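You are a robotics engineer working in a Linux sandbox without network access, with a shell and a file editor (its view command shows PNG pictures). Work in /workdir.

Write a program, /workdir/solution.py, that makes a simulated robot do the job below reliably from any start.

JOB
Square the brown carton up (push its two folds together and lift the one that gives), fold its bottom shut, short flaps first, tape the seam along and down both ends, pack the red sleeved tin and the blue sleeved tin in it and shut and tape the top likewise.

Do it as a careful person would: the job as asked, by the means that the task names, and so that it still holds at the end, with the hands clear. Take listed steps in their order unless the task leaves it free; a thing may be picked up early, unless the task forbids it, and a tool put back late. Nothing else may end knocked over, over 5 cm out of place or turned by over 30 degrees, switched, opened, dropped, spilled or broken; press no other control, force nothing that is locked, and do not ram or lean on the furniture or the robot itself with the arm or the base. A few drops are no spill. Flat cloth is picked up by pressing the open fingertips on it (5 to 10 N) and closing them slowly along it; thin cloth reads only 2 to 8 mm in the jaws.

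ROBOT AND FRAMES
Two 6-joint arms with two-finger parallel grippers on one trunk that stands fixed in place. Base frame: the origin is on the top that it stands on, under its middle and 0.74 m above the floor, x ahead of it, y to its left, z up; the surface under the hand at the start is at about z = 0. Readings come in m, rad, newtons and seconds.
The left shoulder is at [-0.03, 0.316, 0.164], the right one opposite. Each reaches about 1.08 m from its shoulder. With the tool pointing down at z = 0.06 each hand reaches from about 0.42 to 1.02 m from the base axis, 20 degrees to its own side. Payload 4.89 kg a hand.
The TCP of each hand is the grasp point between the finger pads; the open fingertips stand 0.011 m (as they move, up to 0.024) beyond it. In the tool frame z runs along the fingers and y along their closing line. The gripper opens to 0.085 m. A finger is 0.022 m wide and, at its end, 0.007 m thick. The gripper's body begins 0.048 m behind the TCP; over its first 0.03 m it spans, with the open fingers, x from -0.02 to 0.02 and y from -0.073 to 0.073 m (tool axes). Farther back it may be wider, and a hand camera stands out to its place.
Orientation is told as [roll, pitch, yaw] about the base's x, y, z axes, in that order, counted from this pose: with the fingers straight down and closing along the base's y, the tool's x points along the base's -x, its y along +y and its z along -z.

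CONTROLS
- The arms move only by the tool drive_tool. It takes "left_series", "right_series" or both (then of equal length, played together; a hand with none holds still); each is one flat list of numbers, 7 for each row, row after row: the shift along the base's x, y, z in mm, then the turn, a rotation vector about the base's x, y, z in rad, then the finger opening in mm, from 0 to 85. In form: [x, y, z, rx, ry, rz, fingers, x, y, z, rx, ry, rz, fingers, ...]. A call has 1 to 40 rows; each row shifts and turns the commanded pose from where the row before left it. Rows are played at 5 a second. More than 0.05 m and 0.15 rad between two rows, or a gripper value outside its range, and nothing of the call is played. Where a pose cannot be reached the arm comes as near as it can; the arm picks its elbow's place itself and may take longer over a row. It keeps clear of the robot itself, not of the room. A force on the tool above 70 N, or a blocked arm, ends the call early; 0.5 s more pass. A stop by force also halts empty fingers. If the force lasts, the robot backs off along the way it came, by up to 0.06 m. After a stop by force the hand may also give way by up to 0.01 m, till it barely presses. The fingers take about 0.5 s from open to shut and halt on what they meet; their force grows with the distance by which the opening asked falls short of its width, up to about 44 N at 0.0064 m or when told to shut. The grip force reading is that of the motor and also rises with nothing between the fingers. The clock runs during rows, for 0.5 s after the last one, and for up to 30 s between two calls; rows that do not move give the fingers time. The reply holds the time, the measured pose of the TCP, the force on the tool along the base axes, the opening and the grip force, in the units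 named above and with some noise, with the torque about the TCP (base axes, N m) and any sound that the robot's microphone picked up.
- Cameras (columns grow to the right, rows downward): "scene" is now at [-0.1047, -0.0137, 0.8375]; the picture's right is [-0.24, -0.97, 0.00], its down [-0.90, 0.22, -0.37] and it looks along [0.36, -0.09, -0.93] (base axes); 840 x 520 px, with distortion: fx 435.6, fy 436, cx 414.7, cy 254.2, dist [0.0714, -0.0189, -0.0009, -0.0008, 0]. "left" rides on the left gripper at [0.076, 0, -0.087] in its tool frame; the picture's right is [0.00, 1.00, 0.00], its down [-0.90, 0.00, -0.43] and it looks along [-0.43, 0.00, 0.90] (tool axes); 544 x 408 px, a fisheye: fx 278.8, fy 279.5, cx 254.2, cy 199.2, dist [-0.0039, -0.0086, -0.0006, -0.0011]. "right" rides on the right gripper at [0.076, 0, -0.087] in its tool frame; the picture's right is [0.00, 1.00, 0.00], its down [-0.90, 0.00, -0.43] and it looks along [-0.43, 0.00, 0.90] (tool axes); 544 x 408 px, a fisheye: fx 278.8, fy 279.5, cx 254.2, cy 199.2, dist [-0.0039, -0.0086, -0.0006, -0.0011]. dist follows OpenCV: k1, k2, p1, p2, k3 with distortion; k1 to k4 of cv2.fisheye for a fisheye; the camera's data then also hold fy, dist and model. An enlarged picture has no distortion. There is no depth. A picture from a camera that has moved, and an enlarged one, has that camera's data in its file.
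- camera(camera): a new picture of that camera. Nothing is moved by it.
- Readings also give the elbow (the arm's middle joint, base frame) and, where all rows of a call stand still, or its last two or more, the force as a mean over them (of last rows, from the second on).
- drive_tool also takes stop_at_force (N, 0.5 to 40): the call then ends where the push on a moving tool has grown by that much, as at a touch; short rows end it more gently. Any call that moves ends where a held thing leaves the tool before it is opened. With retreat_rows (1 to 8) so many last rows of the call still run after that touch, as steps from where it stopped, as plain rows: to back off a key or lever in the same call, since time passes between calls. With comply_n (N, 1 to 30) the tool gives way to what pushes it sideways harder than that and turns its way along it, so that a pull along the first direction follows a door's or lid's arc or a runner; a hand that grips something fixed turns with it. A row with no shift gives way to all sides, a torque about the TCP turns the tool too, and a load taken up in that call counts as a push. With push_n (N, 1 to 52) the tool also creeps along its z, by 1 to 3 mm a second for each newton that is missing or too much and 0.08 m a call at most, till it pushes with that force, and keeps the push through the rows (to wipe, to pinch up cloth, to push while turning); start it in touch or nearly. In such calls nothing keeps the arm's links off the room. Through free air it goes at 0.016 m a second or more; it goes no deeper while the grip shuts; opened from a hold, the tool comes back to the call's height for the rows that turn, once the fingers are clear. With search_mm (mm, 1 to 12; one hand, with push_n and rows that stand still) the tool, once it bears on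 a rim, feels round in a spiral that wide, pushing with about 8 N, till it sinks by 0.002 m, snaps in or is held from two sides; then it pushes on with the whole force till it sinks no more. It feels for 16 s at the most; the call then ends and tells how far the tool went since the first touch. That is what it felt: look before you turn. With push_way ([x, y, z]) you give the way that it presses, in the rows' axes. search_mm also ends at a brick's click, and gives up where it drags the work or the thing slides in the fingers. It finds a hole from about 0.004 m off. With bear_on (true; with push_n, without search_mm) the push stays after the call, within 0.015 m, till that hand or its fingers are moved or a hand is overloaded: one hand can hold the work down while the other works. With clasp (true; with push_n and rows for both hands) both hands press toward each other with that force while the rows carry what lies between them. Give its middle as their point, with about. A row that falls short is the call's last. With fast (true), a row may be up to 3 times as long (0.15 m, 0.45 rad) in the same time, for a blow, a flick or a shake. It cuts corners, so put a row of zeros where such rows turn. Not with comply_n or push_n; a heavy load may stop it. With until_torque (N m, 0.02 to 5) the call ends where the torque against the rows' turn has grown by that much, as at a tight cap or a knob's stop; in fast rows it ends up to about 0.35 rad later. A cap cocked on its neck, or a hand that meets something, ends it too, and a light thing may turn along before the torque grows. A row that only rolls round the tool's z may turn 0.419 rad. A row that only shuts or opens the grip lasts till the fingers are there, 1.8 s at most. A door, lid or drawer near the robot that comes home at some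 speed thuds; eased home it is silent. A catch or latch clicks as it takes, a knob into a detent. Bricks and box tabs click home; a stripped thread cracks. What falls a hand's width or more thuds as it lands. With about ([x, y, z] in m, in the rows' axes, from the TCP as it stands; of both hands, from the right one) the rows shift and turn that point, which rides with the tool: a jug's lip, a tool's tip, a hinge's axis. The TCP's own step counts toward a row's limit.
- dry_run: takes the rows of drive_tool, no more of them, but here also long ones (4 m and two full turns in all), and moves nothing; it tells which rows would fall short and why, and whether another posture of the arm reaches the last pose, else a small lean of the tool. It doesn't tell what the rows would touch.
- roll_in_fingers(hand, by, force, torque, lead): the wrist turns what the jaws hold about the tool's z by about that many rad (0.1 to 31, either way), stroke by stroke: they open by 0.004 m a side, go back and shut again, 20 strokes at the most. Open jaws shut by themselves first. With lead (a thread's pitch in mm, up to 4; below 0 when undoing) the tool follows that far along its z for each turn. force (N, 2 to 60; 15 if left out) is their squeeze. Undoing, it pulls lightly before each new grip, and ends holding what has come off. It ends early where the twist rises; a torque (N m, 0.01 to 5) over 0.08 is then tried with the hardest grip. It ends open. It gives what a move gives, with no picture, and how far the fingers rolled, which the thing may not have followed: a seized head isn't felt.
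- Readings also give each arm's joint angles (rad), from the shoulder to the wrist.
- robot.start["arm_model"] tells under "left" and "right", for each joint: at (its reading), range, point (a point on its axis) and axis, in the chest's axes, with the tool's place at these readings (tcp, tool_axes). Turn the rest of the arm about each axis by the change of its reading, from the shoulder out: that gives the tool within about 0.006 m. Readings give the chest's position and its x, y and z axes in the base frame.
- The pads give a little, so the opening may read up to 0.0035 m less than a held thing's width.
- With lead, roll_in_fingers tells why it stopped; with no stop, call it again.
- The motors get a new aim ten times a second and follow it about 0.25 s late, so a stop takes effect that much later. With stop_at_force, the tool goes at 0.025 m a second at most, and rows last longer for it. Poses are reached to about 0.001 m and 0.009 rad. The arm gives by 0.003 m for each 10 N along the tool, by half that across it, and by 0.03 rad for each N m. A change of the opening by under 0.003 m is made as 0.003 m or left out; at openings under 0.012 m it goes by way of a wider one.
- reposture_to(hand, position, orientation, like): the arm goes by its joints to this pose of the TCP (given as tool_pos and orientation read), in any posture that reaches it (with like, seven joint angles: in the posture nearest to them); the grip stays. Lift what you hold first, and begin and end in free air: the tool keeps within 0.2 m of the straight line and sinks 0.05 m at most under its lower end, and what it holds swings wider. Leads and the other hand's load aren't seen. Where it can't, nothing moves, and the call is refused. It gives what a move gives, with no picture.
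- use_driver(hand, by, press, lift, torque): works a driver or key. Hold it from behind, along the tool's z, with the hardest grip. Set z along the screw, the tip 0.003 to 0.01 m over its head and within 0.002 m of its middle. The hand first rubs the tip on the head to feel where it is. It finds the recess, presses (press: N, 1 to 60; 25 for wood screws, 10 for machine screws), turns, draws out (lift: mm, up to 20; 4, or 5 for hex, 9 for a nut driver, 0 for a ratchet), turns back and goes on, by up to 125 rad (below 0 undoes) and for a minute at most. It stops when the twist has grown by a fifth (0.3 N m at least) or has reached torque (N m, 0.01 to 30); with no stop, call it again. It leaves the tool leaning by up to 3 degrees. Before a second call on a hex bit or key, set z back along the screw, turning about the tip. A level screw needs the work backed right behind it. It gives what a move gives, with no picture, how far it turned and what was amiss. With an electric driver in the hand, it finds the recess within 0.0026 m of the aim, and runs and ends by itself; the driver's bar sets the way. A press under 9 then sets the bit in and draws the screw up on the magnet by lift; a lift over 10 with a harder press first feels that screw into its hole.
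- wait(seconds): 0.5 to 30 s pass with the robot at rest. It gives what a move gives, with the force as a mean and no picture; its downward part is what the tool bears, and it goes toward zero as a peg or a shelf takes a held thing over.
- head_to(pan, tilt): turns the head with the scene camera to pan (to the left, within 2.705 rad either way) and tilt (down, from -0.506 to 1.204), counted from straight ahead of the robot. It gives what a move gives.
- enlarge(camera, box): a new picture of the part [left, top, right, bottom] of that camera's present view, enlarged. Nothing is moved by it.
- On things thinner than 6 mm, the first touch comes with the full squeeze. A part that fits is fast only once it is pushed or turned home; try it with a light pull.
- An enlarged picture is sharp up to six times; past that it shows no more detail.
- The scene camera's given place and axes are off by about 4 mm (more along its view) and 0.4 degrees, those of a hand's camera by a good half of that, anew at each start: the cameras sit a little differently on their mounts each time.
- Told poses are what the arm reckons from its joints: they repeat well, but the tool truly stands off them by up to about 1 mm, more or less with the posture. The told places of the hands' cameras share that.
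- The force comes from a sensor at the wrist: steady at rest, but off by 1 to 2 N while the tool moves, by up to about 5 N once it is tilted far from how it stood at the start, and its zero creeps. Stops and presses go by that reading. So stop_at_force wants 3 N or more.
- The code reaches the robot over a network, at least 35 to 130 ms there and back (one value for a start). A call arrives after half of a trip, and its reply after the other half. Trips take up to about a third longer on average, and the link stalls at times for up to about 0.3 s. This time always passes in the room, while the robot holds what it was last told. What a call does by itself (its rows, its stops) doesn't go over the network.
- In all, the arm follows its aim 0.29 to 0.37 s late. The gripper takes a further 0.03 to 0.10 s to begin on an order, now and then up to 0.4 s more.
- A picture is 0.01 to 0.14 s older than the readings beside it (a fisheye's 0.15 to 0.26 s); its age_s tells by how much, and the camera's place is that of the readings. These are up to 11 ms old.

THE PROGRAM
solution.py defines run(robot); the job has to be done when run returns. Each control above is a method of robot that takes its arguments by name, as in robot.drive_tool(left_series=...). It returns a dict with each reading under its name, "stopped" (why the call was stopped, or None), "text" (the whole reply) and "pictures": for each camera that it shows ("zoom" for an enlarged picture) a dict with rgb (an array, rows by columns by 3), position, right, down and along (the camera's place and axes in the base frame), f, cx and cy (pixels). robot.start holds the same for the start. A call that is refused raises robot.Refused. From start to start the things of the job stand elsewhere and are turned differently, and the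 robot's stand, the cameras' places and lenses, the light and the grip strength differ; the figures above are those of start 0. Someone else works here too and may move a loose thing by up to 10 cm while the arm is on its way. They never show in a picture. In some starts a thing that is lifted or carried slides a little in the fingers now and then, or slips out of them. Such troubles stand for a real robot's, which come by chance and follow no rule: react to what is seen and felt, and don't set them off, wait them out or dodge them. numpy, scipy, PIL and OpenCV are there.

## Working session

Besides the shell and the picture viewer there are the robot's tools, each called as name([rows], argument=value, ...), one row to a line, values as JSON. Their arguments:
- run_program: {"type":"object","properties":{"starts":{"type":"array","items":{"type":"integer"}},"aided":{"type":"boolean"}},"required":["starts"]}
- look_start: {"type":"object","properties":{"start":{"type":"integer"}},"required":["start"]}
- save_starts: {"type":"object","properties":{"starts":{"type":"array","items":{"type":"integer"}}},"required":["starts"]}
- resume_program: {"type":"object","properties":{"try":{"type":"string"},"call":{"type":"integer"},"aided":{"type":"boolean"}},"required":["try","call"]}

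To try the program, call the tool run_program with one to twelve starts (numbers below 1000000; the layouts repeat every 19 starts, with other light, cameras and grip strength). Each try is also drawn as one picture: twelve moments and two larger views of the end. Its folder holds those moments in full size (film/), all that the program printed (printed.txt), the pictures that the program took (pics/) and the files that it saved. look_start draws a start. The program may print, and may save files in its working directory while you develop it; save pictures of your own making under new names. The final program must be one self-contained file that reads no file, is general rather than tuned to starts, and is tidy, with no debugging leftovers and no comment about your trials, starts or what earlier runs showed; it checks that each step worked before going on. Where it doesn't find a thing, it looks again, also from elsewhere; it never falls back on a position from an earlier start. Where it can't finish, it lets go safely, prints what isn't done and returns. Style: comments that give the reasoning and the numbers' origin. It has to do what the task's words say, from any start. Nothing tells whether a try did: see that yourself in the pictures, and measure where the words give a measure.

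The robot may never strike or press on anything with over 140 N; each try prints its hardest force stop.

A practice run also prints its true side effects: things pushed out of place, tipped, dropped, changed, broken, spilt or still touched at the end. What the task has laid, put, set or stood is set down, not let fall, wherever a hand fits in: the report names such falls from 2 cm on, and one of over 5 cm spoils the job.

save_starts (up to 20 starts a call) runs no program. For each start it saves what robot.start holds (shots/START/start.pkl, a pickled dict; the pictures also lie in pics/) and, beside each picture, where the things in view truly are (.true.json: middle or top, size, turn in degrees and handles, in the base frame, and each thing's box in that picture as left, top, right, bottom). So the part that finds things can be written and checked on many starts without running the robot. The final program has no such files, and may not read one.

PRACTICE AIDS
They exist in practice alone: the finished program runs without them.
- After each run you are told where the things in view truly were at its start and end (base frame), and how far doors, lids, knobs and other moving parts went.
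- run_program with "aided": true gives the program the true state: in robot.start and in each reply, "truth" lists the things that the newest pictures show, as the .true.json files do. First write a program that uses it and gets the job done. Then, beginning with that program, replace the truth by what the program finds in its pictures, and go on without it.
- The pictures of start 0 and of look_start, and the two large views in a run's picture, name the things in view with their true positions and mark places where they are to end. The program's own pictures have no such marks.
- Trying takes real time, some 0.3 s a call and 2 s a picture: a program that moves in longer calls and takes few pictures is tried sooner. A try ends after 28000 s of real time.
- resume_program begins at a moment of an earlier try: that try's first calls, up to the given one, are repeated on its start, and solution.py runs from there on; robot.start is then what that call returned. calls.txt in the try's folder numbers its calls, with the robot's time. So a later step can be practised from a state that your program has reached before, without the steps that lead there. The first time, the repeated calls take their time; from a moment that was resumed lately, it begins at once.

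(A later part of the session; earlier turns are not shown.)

View /workdir/v/a.png

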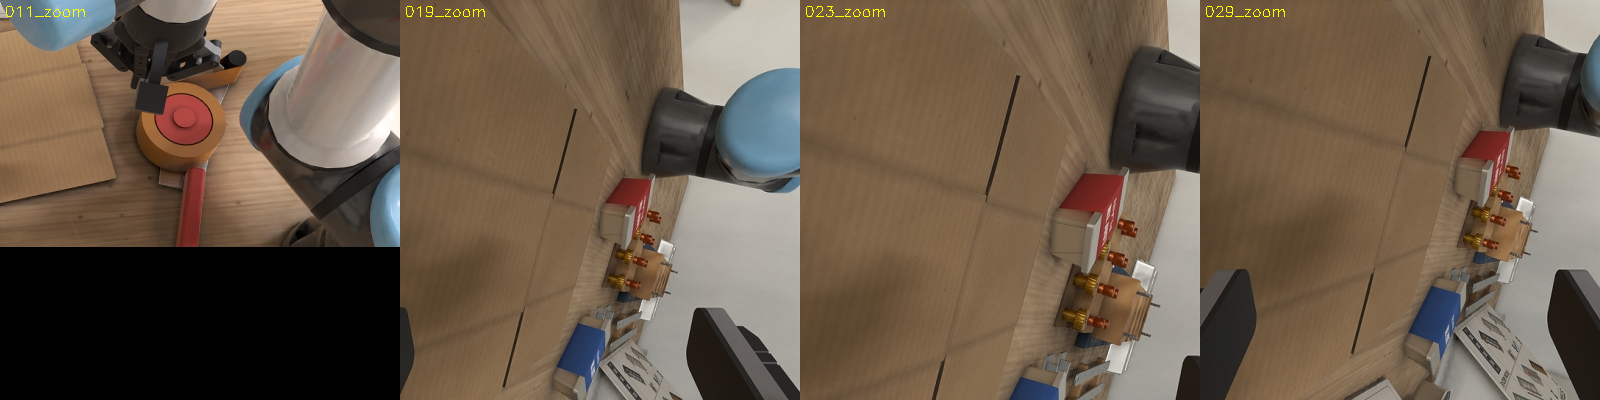

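```bash
cd /workdir; cat >> dev/xlib.py <<'E'
POST=(np.array([[0,0,0.1],[0,0,0.0],[0.05,0,0.09]]),np.array([[-0.12,0,0.8],[0,0,0.05],[-0.06,0,0.09]]),np.array([0.03,0.055,0.03]))
OWN=np.full((12,12),-9.)
for i in range(12):
    for j in range(i):
        if i>=5 and j<=2: OWN[i,j]=0.036 if i<8 else 0.032 if i==8 else 0.022
        elif (i>=7 and j in(3,4)) or (i==4 and j<=1): OWN[i,j]=0.03
def clear(h,q,qo=None,op=0.085):
    if q is None: return (-1,'reach')
    m=np.minimum(q-QLO,QHI-q)
    if m.min()<0: return (-0.5,'limit%d'%m.argmin())
    A,B,r=caps(h,q,op); res=[]
    D=segd(A,B,A,B)-r[:,None]-r[None]-OWN; i,j=np.unravel_index(D.argmin(),D.shape); res.append((D[i,j],NAMES[i]+'-'+NAMES[j]))
    D=segd(A,B,*POST[:2])-r[:,None]-POST[2]; i,j=np.unravel_index(D.argmin(),D.shape); res.append((D[i,j],NAMES[i]+'-post'))
    D=(np.minimum(A[:,2],B[:,2])-r); D[[0,9]]=9; res.append((D.min(),NAMES[D.argmin()]+'-table'))
    if qo is not None:
        C,E,s=caps('left' if h=='right' else 'right',qo); D=segd(A,B,C,E)-r[:,None]-s-0.005; i,j=np.unravel_index(D.argmin(),D.shape); res.append((D[i,j],NAMES[i]+'-O'+NAMES[j]))
    d=min(res); return (round(float(d[0]),3),d[1])
E
python3 - <<'E'
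s=open('dev/xlib.py').read()
s=s.replace("""            if r['stopped']:
                for h in paths: s.cmd[h]=s.pose(h)""","""            for h in paths:
                if h+' hand out of reach' in r['text']: print('REACH',[l for l in r['text'].split('\\n') if 'out of reach' in l][0][-110:]); s.cmd[h]=s.pose(h)
            if r['stopped']:
                for h in paths: s.cmd[h]=s.pose(h)""")
a=s.index("            for h in paths:\n                d,an=gap");b=s.index("            for h in paths:\n                if h+' hand out")
s=s[:a]+s[b:]
s=s.replace("    def by(s,h,d)","""    def rep_to(s,h,M,flip):
        q=ik(h,M,flip); r=s.note(s.robot.reposture_to(hand=h,position=[float(x) for x in M[:3,3]],orientation=rpy(M),like=q7(q))); s.cmd[h]=M; return r
    def by(s,h,d)""")
open('dev/xlib.py','w').write(s)
E
cat > dev/mock.py <<'E'
# kinematic dry check of solution.py: mock.py START [leftq rightq]
import sys,pickle,json,importlib.util,numpy as np
sys.path.insert(0,'/workdir/dev'); from xlib import *
import xlib
class Mock:
    class Refused(Exception): pass
    def __init__(s,k):
        d=pickle.load(open(f'/workdir/shots/{k}/start.pkl','rb')); s.d=d; s.n=0
        s.truth=sum([json.load(open(f'/workdir/shots/{k}/pics/000_{c}.true.json'))['things'] for c in('scene','left','right')],[])
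        s.q={h:qof(d,h) for h in('left','right')}; s.M={h:fk(h,s.q[h]) for h in s.q}; s.op={h:85 for h in s.q}; s.start=s.reply()
    def reply(s):
        r=dict(s.d); r['text']=''; r['truth']=s.truth; r['pictures']=dict(r['pictures'],zoom=r['pictures']['scene'])
        for h in s.q: r[h+'_tool_pos']=list(s.M[h][:3,3]); r[h+'_orientation']=rpy(s.M[h]); r[h+'_joint angles']=q7(s.q[h]); r[h+'_grip_width']=s.op[h]/1000
        return r
    def drive_tool(s,left_series=None,right_series=None,**kw):
        s.n+=1; ser={h:np.reshape(v,(-1,7)) for h,v in(('left',left_series),('right',right_series)) if v is not None}; worst={h:(9,'') for h in ser}; sing={}
        for i in range(len(list(ser.values())[0])):
            for h,v in ser.items():
                s.M[h]=T(s.M[h][:3,3]+v[i,:3]/1000,Rot.from_rotvec(v[i,3:6]).as_matrix()@s.M[h][:3,:3]); s.op[h]=v[i,6]
                q=ik(h,s.M[h],np.sign(s.q[h][4])); c=clear(h,q,s.q['left' if h=='right' else 'right'],s.op[h]/1000)
                if q is not None:
                    if np.abs(q-s.q[h]).max()>0.8: c=min(c,(-0.4,'jump%d'%np.abs(q-s.q[h]).argmax()))
                    s.q[h]=q
                if c<worst[h][:2]: worst[h]=c+(i,)
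        for h in ser:
            if worst[h][0]<0.003: print('!! line',[f.lineno for f in __import__('traceback').extract_stack() if f.name=='run'][-1]-OFF,h,worst[h],np.round(s.q[h],2),file=sys.stderr)
        return s.reply()
    def reposture_to(s,hand,position,orientation,like):
        s.q[hand]=np.array(like[:2]+like[3:]); s.M[hand]=fk(hand,s.q[hand]); c=clear(hand,s.q[hand])
        if c[0]<0.003: print('!! rep',hand,c,file=sys.stderr)
        return s.reply()
    def __getattr__(s,n): return lambda **k: s.reply()
OFF=len(open('/workdir/dev/xlib.py').read().split('\n'))-1
sp=importlib.util.spec_from_file_location('sol','/workdir/solution.py'); m=importlib.util.module_from_spec(sp); sp.loader.exec_module(m)
M=Mock(int(sys.argv[1]))
if len(sys.argv)>2:
    for h,a in zip(('left','right'),sys.argv[2:4]): M.q[h]=np.array(eval(a)); M.M[h]=fk(h,M.q[h])
    M.start=M.reply()
import io,contextlib
with contextlib.redirect_stdout(io.StringIO()): m.run(M)
print('mock done',M.n,'calls; q',{h:np.round(q,3).tolist() for h,q in M.q.items()})
E
cat > /tmp/p.py <<'E'
import sys,pickle,json; sys.path.insert(0,'dev')
from xlib import *
guns={0:(.21,-.597,-13),1:(.229,-.25,-18),2:(.268,-.961,17),3:(.3,-.508,-11),4:(.258,-.601,30),5:(.229,-.578,-5),6:(.193,-.611,26),7:(.236,-.634,24),10:(.293,-.316,-11),11:(.207,-.613,-4),13:(.189,-.587,-9),14:(.216,-.574,-10),17:(.284,-.555,15),18:(.249,-.548,2)}
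for s,(x,y,a) in guns.items():
    G=T([x,y,0],rot(Z,rad(a))); o='%2d r=%.3f '%(s,np.hypot(*(ap(G,[-0.045,-0.018,0])-BASE)[:2]))
    for flip in(1,-1):
        o+=' |f%d '%flip
        for gam in(-30,-15,0,15,30):
            c=max(clear('right',ik('right',G@T([-0.045,-0.018,0.032],frame(lean(X,rad(gam)),sx*X)),flip),op=0.04)+(sx,) for sx in(1,-1))
            o+='%4d'%(c[0]*1000)
    print(o,c[1])
E
python3 /tmp/p.py
```

```text
 0 r=0.211  |f1   46  15 -26-500 -90 |f-1   36  38  19 -34 -90 w3-shoulder
 1 r=0.206  |f1   28   5 -30-500-500 |f-1   24  15  14   8  13 w2-upper
 2 r=0.596  |f1   42  51  55  52  49 |f-1   24  27  21-500-500 limit3
 3 r=0.215  |f1   51  38 -23-500-1000 |f-1   31  34  24 -52-1000 reach
 4 r=0.276  |f1   42  36  30  34  48 |f-1   39  41  35  28  23 w3-fore
 5 r=0.211  |f1   46  14 -26-500-500 |f-1   36  39  20 -32 -84 w3-shoulder
 6 r=0.248  |f1    7   1   5  23  48 |f-1   41  43  35  29  23 w3-fore
 7 r=0.287  |f1   42  43  38  43  50 |f-1   39  41  34  28  22 w3-fore
10 r=0.208  |f1   38   5 -28-500-500 |f-1   25  30  15 -26 -82 w2-upper
11 r=0.231  |f1   44  21 -10 -26 -26 |f-1   36  39  36   8 -23 w3-shoulder
13 r=0.196  |f1   33  -7-500-500 -87 |f-1   37  39   4 -50 -87 w3-shoulder
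14 r=0.197  |f1   46   3-500-500-127 |f-1   36  39   5 -62-127 w3-shoulder
17 r=0.247  |f1   45  38   5 -20 -26 |f-1   35  38  35  22  -8 w3-shoulder
18 r=0.207  |f1   46  11 -29-500-100 |f-1   36  39  15 -42-100 w3-shoulder
```

```bash
cd /workdir; dev/mk.sh <<'E'
def run(robot):
    b=Bot(robot); A=np.array
    b.head(0.1,1.15)
    G=T([0.229,-0.25,0],rot(Z,rad(-18))); H=T([-0.045,-0.018,0.032],frame(-Z,X))
    b.go(left=[b.by('left',Z*0.08),T([0.42,0.4,0.33],R0)],right=[b.by('right',Z*0.1),T([0.36,-0.2,0.38],R0)])
    b.rep_to('right',T([0.06,0.02,0.15])@G@H,-1); b.rep('rep',['right']); print(qof(b.r,'right'))
    b.go(right=T(Z*0.08)@G@H,gr=45); b.go(right=G@H,step=0.02); b.rep('at',['right'])
    b.go(gr=0,n=3); b.rep('grip',['right'])
    b.go(right=b.by('right',Z*0.06),step=0.02);b.wait(); b.rep('lift',['right'])
    b.go(right=T([0.05,0.15,0.2])@G@H)
    P=lambda x,z,phi: gunpose(A([x,0.09,z]),-X,rad(phi))@H
    b.go(right=P(0.39,0.06,20)); b.wait(); b.rep('ready',['right'])
    b.go(left=look(A([0.33,0.3,0.13]),A([0.33,0.09,0.04])),gl=85)
    b.zoom(A([0.38,0.09,0.06]),0.09,'left'); print(b.truth.get('red tape gun'))
    b.go(right=P(0.39,0.01,20),stop_at_force=3); b.rep('touch',['right']); print(ap(b.pose('right')@inv(H),ROLLER))
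    z=ap(b.cmd['right']@inv(H),ROLLER)[2]-0.002
    b.go(right=P(0.39,z,20)); b.rep('press',['right'])
    b.zoom(A([0.38,0.09,0.04]),0.07,'left')
    for x in(0.37,0.34,0.30):
        b.go(right=P(x,z,20),step=0.006); b.rep('x%d'%(x*1000),['right'])
    b.zoom(A([0.34,0.09,0.04]),0.09,'left'); b.carton()
E
python3 dev/mock.py 1
```

```text
mock done 13 calls; q {'left': [-0.248, 0.144, 2.29, 1.536, 0.857, -1.172], 'right': [0.499, 0.111, 2.302, 0.843, -0.499, 2.793]}!! line 10 right (-0.5, 'limit3', 4) [ 0.7   0.14  1.72 -1.28 -1.57  1.01]
!! line 12 right (-0.5, 'limit3', 0) [ 0.39  0.15  2.08  0.65 -0.39  2.79]
```

```bash
cd /workdir; sed -i 's/    b.go(right=T(\[0.05,0.15,0.2\])@G@H)/    b.go(right=T([0.04,0.04,0.2])@G@H)/' solution.py; python3 dev/mock.py 1
```

```text
mock done 13 calls; q {'left': [-0.248, 0.144, 2.29, 1.536, 0.857, -1.172], 'right': [0.499, 0.111, 2.302, 0.843, -0.499, 2.793]}!! line 10 right (-0.5, 'limit3', 2) [ 0.37 -0.12  1.98 -1.28 -1.57  0.69]
!! line 12 right (-0.5, 'limit3', 0) [ 0.39  0.15  2.08  0.65 -0.39  2.79]
```

run_program(starts=[1], aided=true)

```text
start 1: the program ran to its end; ended at 41 s after 23 calls; force stops 0; side effects: order tape gun is still touched; picture: runs/014_start1/film.png
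truly, at the start (base frame, m): brown carton middle [0.305, 0.1, 0.002], turned -83.0 degrees; red sleeved tin middle [0.218, 0.287, 0.021], turned -137.0 degrees; brown carton inside top [0.261, 0.095, 0.079], turned -83.0 degrees; blue sleeved tin middle [0.439, 0.297, 0.021], turned -126.0 degrees; leaflet middle [0.578, -0.007, 0.133], turned -95.0 degrees; flat strap middle [0.418, 0.75, 0.015], turned -90.0 degrees; flat strap middle [0.466, 0.75, 0.015], turned -90.0 degrees; brown carton left top flap middle [0.386, 0.135, 0.008], turned to 0.0 degrees (shut 90.0, open 0.0); brown carton front top flap middle [0.393, 0.111, 0.002], turned to 0.0 degrees (shut 90.0, open 0.0); brown carton back top flap middle [0.411, -0.038, 0.011], turned to 0.0 degrees (shut 90.0, open 0.0); leaflet middle [0.597, 0.75, 0.133], turned -90.0 degrees; brown carton left wall middle [0.302, 0.125, 0.008], turned to 2.0 degrees (shut 90.0, open 0.0); brown carton back wall middle [0.323, -0.049, 0.011], turned to 178.0 degrees (shut 90.0, open 0.0); tack pin middle [0.324, 0.495, 0.025], turned -90.0 degrees; tack pin middle [0.281, 0.495, 0.025], turned -90.0 degrees; tack pin middle [0.238, 0.495, 0.025], turned -90.0 degrees
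truly, at the end (base frame, m): brown carton middle [0.305, 0.1, 0.002], turned -83.0 degrees; red sleeved tin middle [0.218, 0.287, 0.021], turned -137.0 degrees; brown carton inside top [0.261, 0.095, 0.079], turned -83.0 degrees; blue sleeved tin middle [0.439, 0.297, 0.021], turned -126.0 degrees; red tape gun middle [0.298, 0.086, 0.178], turned -15.0 degrees; brown carton left top flap middle [0.386, 0.135, 0.008], turned to 0.4 degrees (shut 90.0, open 0.0); brown carton left wall middle [0.302, 0.125, 0.008], turned to 2.0 degrees (shut 90.0, open 0.0); brown carton front top flap middle [0.393, 0.111, 0.002], turned to -0.0 degrees (shut 90.0, open 0.0); brown carton left bottom flap middle [0.218, 0.115, 0.008], turned to 0.0 degrees (shut 90.0, open 0.0); brown carton front bottom flap middle [0.217, 0.089, 0.002], turned to 0.0 degrees (shut 90.0, open 0.0); thumb nut middle [0.324, 0.395, 0.018], turned -90.0 degrees; thumb nut middle [0.281, 0.395, 0.018], turned -90.0 degrees; end handle middle [0.425, 0.407, 0.009], turned -90.0 degrees; brown carton back wall middle [0.323, -0.049, 0.011], turned to 178.0 degrees (shut 90.0, open 0.0); brown carton back bottom flap middle [0.235, -0.06, 0.011], turned to 0.0 degrees (shut 90.0, open 0.0); brown carton back top flap middle [0.411, -0.038, 0.011], turned to 0.5 degrees (shut 90.0, open 0.0)
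truly, parts that move: brown carton left top flap turns from 90 (shut) to 0 (open) degrees: 0 at the start, 0 to 0.4 on the way, 0.4 at the end; brown carton front top flap turns from 90 (shut) to 0 (open) degrees: 0 at the start, 0 to 0 on the way, -0 at the end; brown carton back top flap turns from 90 (shut) to 0 (open) degrees: 0 at the start, 0 to 0.5 on the way, 0.5 at the end; brown carton left wall turns from 90 (shut) to 0 (open) degrees: 2 at the start, 2 to 2 on the way, 2 at the end; brown carton back wall turns from 90 (shut) to 0 (open) degrees: 178 at the start, 178 to 178 on the way, 178 at the end; brown carton back bottom flap turns from 90 (shut) to 0 (open) degrees: 0 at the start, 0 to 0 on the way, 0 at the end; brown carton left bottom flap turns from 90 (shut) to 0 (open) degrees: 0 at the start, 0 to 0 on the way, 0 at the end; brown carton front bottom flap turns from 90 (shut) to 0 (open) degrees: 0 at the start, 0 to 0 on the way, 0 at the end
rep t=9 |r p[240,-233,182] F[0.5,0.3,-0.6] M[-0.05,0.08,0.01] w85.1
[ 0.258 -0.08   2.082 -1.141 -1.567  0.572]
at t=12 |r p[181,-253,32] F[0.2,-0.2,0.0] M[-0.01,0.04,0.01] w45.1
grip t=14 |r p[181,-253,32] F[-0.3,0.4,0.2] M[-0.08,0.22,0.0] w22.0
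lift t=16 |r p[180,-253,92] F[-0.2,-0.1,-5.0] M[0.0,0.26,-0.03] w22.0
REACH d as far as the arm can: row 3 (row 3: joint 4 at its end (1 is at the shoulder); short by 0.01 m and 0.0 rad)
REACH s far as the arm can: row 1 (row 1: joint 4 at its end (1 is at the shoulder); short by 0.009 m and 0.035 rad)
ready t=20 |r p[215,-210,188] F[-0.8,-0.6,-5.0] M[0.09,0.17,-0.02] w22.0
{'name': 'red tape gun', 'centre': [0.263, -0.208, 0.184], 'size': [0.307, 0.125, 0.058], 'yaw': -19.0, 'tilt': 4, 'foot_top_z': [0.146, 0.223], 'handles': [[0.169, -0.194, 0.187]]}
touch t=33 |r p[318,7,194] F[1.5,-1.6,-3.8] M[0.06,0.28,0.18] w22.0 STOP row 10 (right hand): force
[ 0.3896 -0.0468  0.0274]
press t=35 |r p[357,86,211] F[1.5,-3.3,-4.6] M[-0.01,0.2,0.2] w22.0
x370 t=36 |r p[337,87,211] F[2.1,-2.6,-4.2] M[-0.04,0.2,0.32] w22.0
x340 t=38 |r p[306,86,210] F[1.9,-2.9,-4.1] M[-0.02,0.19,0.29] w22.0
x300 t=40 |r p[267,86,211] F[2.0,-2.7,-4.5] M[-0.02,0.2,0.3] w22.0
 left_top=0.4 front_top=-0.0 back_top=0.5 left_wall=2.0 back_wall=178.0 back_bottom=0.0 left_bottom=0.0 front_bottom=0.0 {'centre': [0.305, 0.1, 0.002], 'size': [0.2, 0.101, 0.004], 'yaw': -83.0, 'tilt': 0}
```

```bash
cd /workdir; python3 dev/mont.py last 3 480 zoom; tail -1 runs/014*/calls.txt
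```

```text
/workdir/runs/014_start1 3
23 40.5 s enlarge
```

View /workdir/v/a.png

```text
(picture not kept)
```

```bash
cd /workdir
tail -3 runs/014_start1/calls.txt; dev/mk.sh <<'E'
def run(robot):
    b=Bot(robot); A=np.array; H=T([-0.045,-0.018,0.032],frame(-Z,X))
    P=lambda x,z,phi: gunpose(A([x,0.09,z]),-X,rad(phi))@H
    b.go(right=P(0.39,0.03,20)); b.wait(); b.rep('ready',['right'])
    b.go(left=[b.by('left',Z*0.1),look(A([0.44,0.24,0.15]),A([0.34,0.09,0.02]))],gl=85)
    b.go(right=P(0.39,0.0,20),stop_at_force=3); b.rep('touch',['right']); print(ap(b.pose('right')@inv(H),ROLLER))
    z=ap(b.cmd['right']@inv(H),ROLLER)[2]-0.002
    b.go(right=P(0.39,z,20)); b.rep('press',['right'])
    b.zoom(A([0.39,0.09,0.03]),0.06,'left')
    for x in(0.38,0.36,0.33,0.30):
        b.go(right=P(x,z,20),step=0.006); b.rep('x%d'%(x*1000),['right'])
    b.zoom(A([0.35,0.09,0.03]),0.08,'left'); b.zoom(A([0.35,0.09,0.03]),0.12); b.carton()
E
python3 dev/mock.py 1 "[-0.248, 0.144, 2.29, 1.536, 0.857, -1.172]" "[0.499, 0.111, 2.302, 0.843, -0.499, 2.793]"
```

```text
21 40.4 s drive_tool
22 40.5 s camera
23 40.5 s enlarge
mock done 8 calls; q {'left': [0.034, 0.546, 1.772, 1.221, 1.056, -0.714], 'right': [0.499, 0.135, 2.312, 0.877, -0.499, 2.793]}
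```

```bash
cd /workdir && ls && ls runs && cat dev/xlib.py
```

```text
__pycache__
dev
pics
runs
shots
solution.py
start0
v
002_start1
003_start10
004_start10
005_start10
006_start10
007_start1
008_start1
009_start1
010_start1
011_start1
012_start1
013_start1
014_start1
import numpy as np, cv2, time
from scipy.spatial.transform import Rotation as Rot
np.set_printoptions(precision=4,suppress=True,linewidth=200)
R0=np.diag([-1.,1.,-1.]); Z=np.array([0,0,1.]); X=np.array([1.,0,0]); Y=np.array([0,1.,0])
rad=np.radians
def unit(v): v=np.asarray(v,float); return v/np.linalg.norm(v)
def rot(axis,a): return Rot.from_rotvec(unit(axis)*a).as_matrix()
def T(p,R=np.eye(3)):
    M=np.eye(4); M[:3,:3]=R; M[:3,3]=p; return M
def inv(M): return T(-M[:3,:3].T@M[:3,3],M[:3,:3].T)
def ap(M,p): return np.asarray(p,float)@M[:3,:3].T+M[:3,3]
def frame(z,x):
    z=unit(z); x=unit(np.asarray(x,float)-z*(np.asarray(x,float)@z)); return np.column_stack([x,np.cross(z,x),z])
def down(yaw): return rot(Z,yaw)@R0
def lerp(A,B,s):
    w=Rot.from_matrix(B[:3,:3]@A[:3,:3].T).as_rotvec()
    return T(A[:3,3]+(B[:3,3]-A[:3,3])*s,Rot.from_rotvec(w*s).as_matrix()@A[:3,:3])
def gap(A,B): return np.linalg.norm(A[:3,3]-B[:3,3]),Rot.from_matrix(B[:3,:3]@A[:3,:3].T).magnitude()
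class Bot:
    def __init__(s,robot):
        s.robot=robot; s.r=robot.start; s.truth={}
        if 'left_tool_pos' not in s.r: s.r=robot.wait(seconds=0.5)
        s.note(s.r)
        s.cmd={h:s.pose(h) for h in('left','right')}
        s.grip={h:min(85,s.r[h+'_grip_width']*1000) for h in s.cmd}
        for h in s.cmd:
            if s.r[h+'_grip_force']>10 or s.grip[h]<2: s.grip[h]=0
    def note(s,r):
        if 'left_tool_pos' in r: s.r=r
        for t in r.get('truth',[]): s.truth[t['name']]=t
        return r
    def pose(s,h): return T(s.r[h+'_tool_pos'],Rot.from_euler('xyz',s.r[h+'_orientation']).as_matrix()@R0)
    def F(s,h): return np.array(s.r[h+'_wrist_force'])
    def rep(s,tag='',hs=('left','right')):
        o=tag+' t=%.0f'%s.r['time']
        for h in hs:
            o+=' |%s p%s F%s M%s w%.1f'%(h[0],np.round(np.array(s.r[h+'_tool_pos'])*1000).astype(int).tolist(),s.r[h+'_wrist_force'],s.r[h+'_wrist_torque'],s.r[h+'_grip_width']*1000)
        if s.r['stopped']: o+=' STOP '+str(s.r['stopped']).replace('stopped in ','').replace('the force on the tool changed by as much as was asked','force').split('; the commanded')[0]
        ex=[k for k in s.r if not k.startswith(('left_','right_','chest','head','time','text','stopped','pictures','truth','arm_model')) and 'joints allow' not in k]
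        for k in ex: o+=' {%s: %s}'%(k,s.r[k])
        print(o.replace(', ',','))
    def play(s,paths,grips=None,**kw):
        n=max(len(p) for p in paths.values()); grips=grips or {}
        s.grip.update(grips)
        for a in range(0,n,40):
            ser={}
            for h,p in paths.items():
                rows=[]
                for i in range(a,min(n,a+40)):
                    B=p[min(i,len(p)-1)];A=s.cmd[h]
                    rows+=list((B[:3,3]-A[:3,3])*1000)+list(Rot.from_matrix(B[:3,:3]@A[:3,:3].T).as_rotvec())+[s.grip[h]]
                    s.cmd[h]=B
                ser[h+'_series']=[float(x) for x in rows]
            r=s.note(s.robot.drive_tool(**ser,**kw))
            for h in paths:
                if h+' hand out of reach' in r['text']: print('REACH',[l for l in r['text'].split('\n') if 'out of reach' in l][0][-110:]); s.cmd[h]=s.pose(h)
            if r['stopped']:
                for h in paths: s.cmd[h]=s.pose(h)
                return r
        return r
    def go(s,left=None,right=None,step=0.04,turn=0.13,gl=None,gr=None,n=1,**kw):
        g={h:v for h,v in(('left',left),('right',right)) if v is not None}
        gr_={h:v for h,v in(('left',gl),('right',gr)) if v is not None}
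        for h in gr_: g.setdefault(h,s.cmd[h])
        g={h:(v if isinstance(v,list) else [v]) for h,v in g.items()}
        m=max(len(v) for v in g.values()); paths={h:[] for h in g}; cur=dict(s.cmd)
        for k in range(m):
            tg={h:v[min(k,len(v)-1)] for h,v in g.items()}
            N=n
            for h in g:
                d,a=gap(cur[h],tg[h]); N=max(N,int(np.ceil(d/step-1e-6)),int(np.ceil(a/turn-1e-6)))
            for h in g:
                paths[h]+=[lerp(cur[h],tg[h],(i+1)/N) for i in range(N)]; cur[h]=tg[h]
        return s.play(paths,gr_,**kw)
    def rep_to(s,h,M,flip):
        q=ik(h,M,flip); r=s.note(s.robot.reposture_to(hand=h,position=[float(x) for x in M[:3,3]],orientation=rpy(M),like=q7(q))); s.cmd[h]=M; return r
    def by(s,h,d): return T(d)@s.cmd[h]
    def wait(s,t=0.5): return s.note(s.robot.wait(seconds=t))
    def cam(s,c='scene'): return s.note(s.robot.camera(camera=c))['pictures'][c]
    def zoom(s,p,half=0.2,c='scene'):
        P=getattr(s,'sc',None)
        if P is None or c!='scene': P=s.cam(c)
        if c=='scene': s.sc=P
        u=project(P,p); d=np.linalg.norm(np.asarray(p)-P['position']); k=P['f']*half/d
        H,W=P['rgb'].shape[:2]
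        box=[max(0,u[0]-k*1.3),max(0,u[1]-k),min(W,u[0]+k*1.3),min(H,u[1]+k)]
        return s.note(s.robot.enlarge(camera=c,box=[int(b) for b in box]))['pictures']['zoom']
    def head(s,pan,tilt): s.sc=None; return s.note(s.robot.head_to(pan=pan,tilt=tilt))
    def carton(s,tag=''):
        print(tag,' '.join('%s=%s'%(k.replace('brown carton ','').replace(' flap','').replace(' ','_'),t['now']) for k,t in s.truth.items() if 'now' in t),{k:v for k,v in s.truth.get('brown carton',{}).items() if k in('centre','yaw','tilt','size')})
        for k in [k for k in s.truth if 'carton' in k]: del s.truth[k]
def project(P,p):
    q=(np.asarray(p,float)-P['position'])@np.column_stack([P['right'],P['down'],P['along']])
    x,y,z=q[...,0],q[...,1],q[...,2]; m=P.get('model'); k=P.get('dist')
    if m=='fisheye':
        r=np.hypot(x,y)+1e-12; t=np.arctan2(r,z); td=t*(1+k[0]*t**2+k[1]*t**4+k[2]*t**6+k[3]*t**8); x,y=x/r*td,y/r*td
    else:
        x,y=x/z,y/z
        if m=='radial':
            r2=x*x+y*y; f=1+k[0]*r2+k[1]*r2**2+k[4]*r2**3
            x,y=x*f+2*k[2]*x*y+k[3]*(r2+2*x*x),y*f+k[2]*(r2+2*y*y)+2*k[3]*x*y
    return np.stack([P['f']*x+P['cx'],P.get('fy',P['f'])*y+P['cy']],-1)
def ray(P,uv):
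    uv=np.asarray(uv,float); x=(uv[...,0]-P['cx'])/P['f']; y=(uv[...,1]-P['cy'])/P.get('fy',P['f']); m=P.get('model');k=P.get('dist')
    if m=='fisheye':
        td=np.hypot(x,y)+1e-12;t=td.copy()
        for _ in range(8): t=td/(1+k[0]*t**2+k[1]*t**4+k[2]*t**6+k[3]*t**8)
        d=np.stack([x/td*np.sin(t),y/td*np.sin(t),np.cos(t)],-1)
    else:
        if m=='radial':
            x0,y0=x,y
            for _ in range(8):
                r2=x*x+y*y; f=1+k[0]*r2+k[1]*r2**2+k[4]*r2**3
                x,y=(x0-2*k[2]*x*y-k[3]*(r2+2*x*x))/f,(y0-k[2]*(r2+2*y*y)-2*k[3]*x*y)/f
        d=np.stack([x,y,np.ones_like(x)],-1); d=d/np.linalg.norm(d,axis=-1,keepdims=True)
    return d@np.array([P['right'],P['down'],P['along']])
def onplane(P,uv,z):
    d=ray(P,uv); return np.asarray(P['position'])+d*((z-P['position'][2])/d[...,2:3])
def loadpic(f):
    import json
    P=json.load(open(f.replace('.png','.json')))
    P={k:(np.array(v) if isinstance(v,list) else v) for k,v in P.items()}; P['rgb']=cv2.imread(f)[...,::-1].copy(); return P
def cframe(b):
    c=b.truth['brown carton']; a=rad(c['yaw'])
    u=np.array([np.cos(a),np.sin(a),0]); o=np.array(c['centre']); o[2]=0
    return o,u,np.cross(Z,u)
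def at(p,R,q): return T(np.asarray(p)-R@np.asarray(q,float),R)
def lean(d,a): return -Z*np.cos(a)+np.asarray(d)*np.sin(a)
CAMAX=unit([-0.431,0,0.902]); CAMP=np.array([0.076,0,-0.087])
def look(p,tg,Rn=R0):
    al=unit(np.asarray(tg)-p); a0=Rn@CAMAX; w=np.cross(a0,al); R=rot(w,np.arctan2(np.linalg.norm(w),a0@al))@Rn
    return at(p,R,CAMP)
MIR=np.diag([1.,-1,1,1]); BASE=np.array([0.06,-0.42,0.164])
QLO=np.array([-2.967,-1.658,0.035,-1.152,-2.967,-3.054]);QHI=np.array([2.967,1.955,2.862,4.765,2.967,3.054])
def fk(h,q):
    f=np.array([np.cos(q[0]),np.sin(q[0]),0]);l=np.cross(Z,f)
    e=BASE+0.007*l+0.425*(Z*np.cos(q[1])+f*np.sin(q[1])); w1=e+0.392*(Z*np.cos(q[1]+q[2])+f*np.sin(q[1]+q[2]))
    a=q[1]+q[2]-q[3]; d=f*np.cos(a)-Z*np.sin(a); n=-Z*np.cos(a)-f*np.sin(a); z=l*np.cos(q[4])+n*np.sin(q[4])
    x=rot(z,q[5])@-d; M=T(w1+0.127*l+0.1*d+0.242*z,np.column_stack([x,np.cross(z,x),z]))
    return MIR@M@MIR if h=='left' else M
def ik(h,M,flip=1):
    if h=='left': M=MIR@M@MIR
    z=M[:3,2];w=M[:3,3]-0.242*z-BASE;rho=np.hypot(w[0],w[1])
    if rho<0.135: return None
    q0=np.arctan2(w[1],w[0])-np.arcsin(0.134/rho); q0=(q0+np.pi)%(2*np.pi)-np.pi
    f=np.array([np.cos(q0),np.sin(q0),0]);l=np.cross(Z,f)
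    q4=flip*np.arccos(np.clip(z@l,-1,1)); n=(z-l*np.cos(q4))*flip; a=np.arctan2(-n@f,-n[2]); d=f*np.cos(a)-Z*np.sin(a)
    p=w-0.1*d; c=((p@f)**2+p[2]**2-0.425**2-0.392**2)/(2*0.425*0.392)
    if abs(c)>1: return None
    q2=np.arccos(c);q1=np.arctan2(p@f,p[2])-np.arctan2(0.392*np.sin(q2),0.425+0.392*c)
    q3=(q1+q2-a+1.335)%(2*np.pi)-1.335; q5=np.arctan2(np.cross(-d,M[:3,0])@z,-d@M[:3,0])
    return np.array([q0,q1,q2,q3,q4,q5])
def qof(r,h): q=r[h+'_joint angles']; return np.array(q[:2]+q[3:])
def q7(q): return [float(x) for x in(q[0],q[1],0,*q[2:])]
def rpy(M): return [float(x) for x in Rot.from_matrix(M[:3,:3]@R0).as_euler('xyz')]
def rect(P,G,x0,x1,y0,y1,s,grid,gam=1.0):
    xs=np.arange(x0,x1,s);ys=np.arange(y1,y0,-s); XX,YY=np.meshgrid(xs,ys)
    uv=project(P,ap(G,np.stack([XX,YY,XX*0],-1))).astype(np.float32)
    im=cv2.remap(P['rgb'][...,::-1].copy(),uv[...,0],uv[...,1],cv2.INTER_CUBIC); im=(255*(im/255.)**gam).astype(np.uint8)
    for x in np.arange(np.ceil(x0/grid)*grid,x1,grid):
        c=int(round((x-x0)/s)); im[::3,min(c,im.shape[1]-1)]=(255,255,0); cv2.putText(im,'%d'%round(x*1000),(c+2,12),0,0.35,(0,0,255),1)
    for y in np.arange(np.ceil(y0/grid)*grid,y1,grid):
        c=int(round((y1-y)/s)); im[min(c,im.shape[0]-1),::3]=(255,255,0); cv2.putText(im,'%d'%round(y*1000),(2,c-2),0,0.35,(0,0,255),1)
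    return im
NAMES=['base','shoulder','upper','elbow','fore','w1','w2','w3','links','fingers','camera','block']
def caps(h,q,op=0.085):
    f=np.array([np.cos(q[0]),np.sin(q[0]),0]);l=np.cross(Z,f); up=Z*np.cos(q[1])+f*np.sin(q[1]); fo=Z*np.cos(q[1]+q[2])+f*np.sin(q[1]+q[2])
    e=BASE+0.007*l+0.425*up; w1=e+0.392*fo
    a=q[1]+q[2]-q[3]; d=f*np.cos(a)-Z*np.sin(a); M=fk('right',q); z=M[:3,2]; p5=w1+0.127*l; w=p5+0.1*d
    C=[(BASE-Z*0.1,BASE+Z*0.02,0.06),(BASE+0.038*l,BASE+0.158*l,0.06),(BASE+0.138*l,BASE+0.138*l+0.4*up,0.05),(e+0.02*l,e+0.14*l,0.055),(e+0.01*fo,e+0.39*fo,0.038),
       (w1-0.02*l,w1+0.12*l,0.04),(p5-0.01*d,p5+0.11*d,0.04),(w-0.02*z,w+0.11*z,0.04),(ap(M,[0,-0.05,-0.05]),ap(M,[0,0.05,-0.05]),0.024),
       (ap(M,[0,-op/2-0.003,0.002]),ap(M,[0,op/2+0.003,0.002]),0.012),(ap(M,[0.05,0,-0.112]),ap(M,[0.083,0,-0.1]),0.02),(ap(M,[-0.04,0,-0.103]),ap(M,[-0.04,0,-0.103]),0.026)]
    A=np.array([c[0] for c in C]);B=np.array([c[1] for c in C]); r=np.array([c[2] for c in C])
    if h=='left': A=A*[1,-1,1];B=B*[1,-1,1]
    return A,B,r
def segd(A,B,C,D):
    u=(B-A)[:,None];v=(D-C)[None];w=A[:,None]-C[None]
    a=(u*u).sum(-1)+1e-12;b=(u*v).sum(-1);c=(v*v).sum(-1)+1e-12;d=(u*w).sum(-1);e=(v*w).sum(-1)
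    s=np.clip((b*e-c*d)/(a*c-b*b+1e-14),0,1);t=np.clip((b*s+e)/c,0,1);s=np.clip((b*t-d)/a,0,1)
    return np.linalg.norm(w+s[...,None]*u-t[...,None]*v,axis=-1)
ROLLER=np.array([0.141,-0.05,0.029])
def gunpose(p,s,phi):
    gx=-Z*np.cos(phi)-s*np.sin(phi); gy=-s*np.cos(phi)+Z*np.sin(phi)
    return at(p,np.column_stack([gx,gy,np.cross(gx,gy)]),ROLLER)
POST=(np.array([[0,0,0.1],[0,0,0.0],[0.05,0,0.09]]),np.array([[-0.12,0,0.8],[0,0,0.05],[-0.06,0,0.09]]),np.array([0.03,0.055,0.03]))
OWN=np.full((12,12),-9.)
for i in range(12):
    for j in range(i):
        if i>=5 and j<=2: OWN[i,j]=0.036 if i<8 else 0.032 if i==8 else 0.022
        elif (i>=7 and j in(3,4)) or (i==4 and j<=1): OWN[i,j]=0.03
def clear(h,q,qo=None,op=0.085):
    if q is None: return (-1,'reach')
    m=np.minimum(q-QLO,QHI-q)
    if m.min()<0: return (-0.5,'limit%d'%m.argmin())
    A,B,r=caps(h,q,op); res=[]
    D=segd(A,B,A,B)-r[:,None]-r[None]-OWN; i,j=np.unravel_index(D.argmin(),D.shape); res.append((D[i,j],NAMES[i]+'-'+NAMES[j]))
    D=segd(A,B,*POST[:2])-r[:,None]-POST[2]; i,j=np.unravel_index(D.argmin(),D.shape); res.append((D[i,j],NAMES[i]+'-post'))
    D=(np.minimum(A[:,2],B[:,2])-r); D[[0,9]]=9; res.append((D.min(),NAMES[D.argmin()]+'-table'))
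    if qo is not None:
        C,E,s=caps('left' if h=='right' else 'right',qo); D=segd(A,B,C,E)-r[:,None]-s-0.005; i,j=np.unravel_index(D.argmin(),D.shape); res.append((D[i,j],NAMES[i]+'-O'+NAMES[j]))
    d=min(res); return (round(float(d[0]),3),d[1])
```

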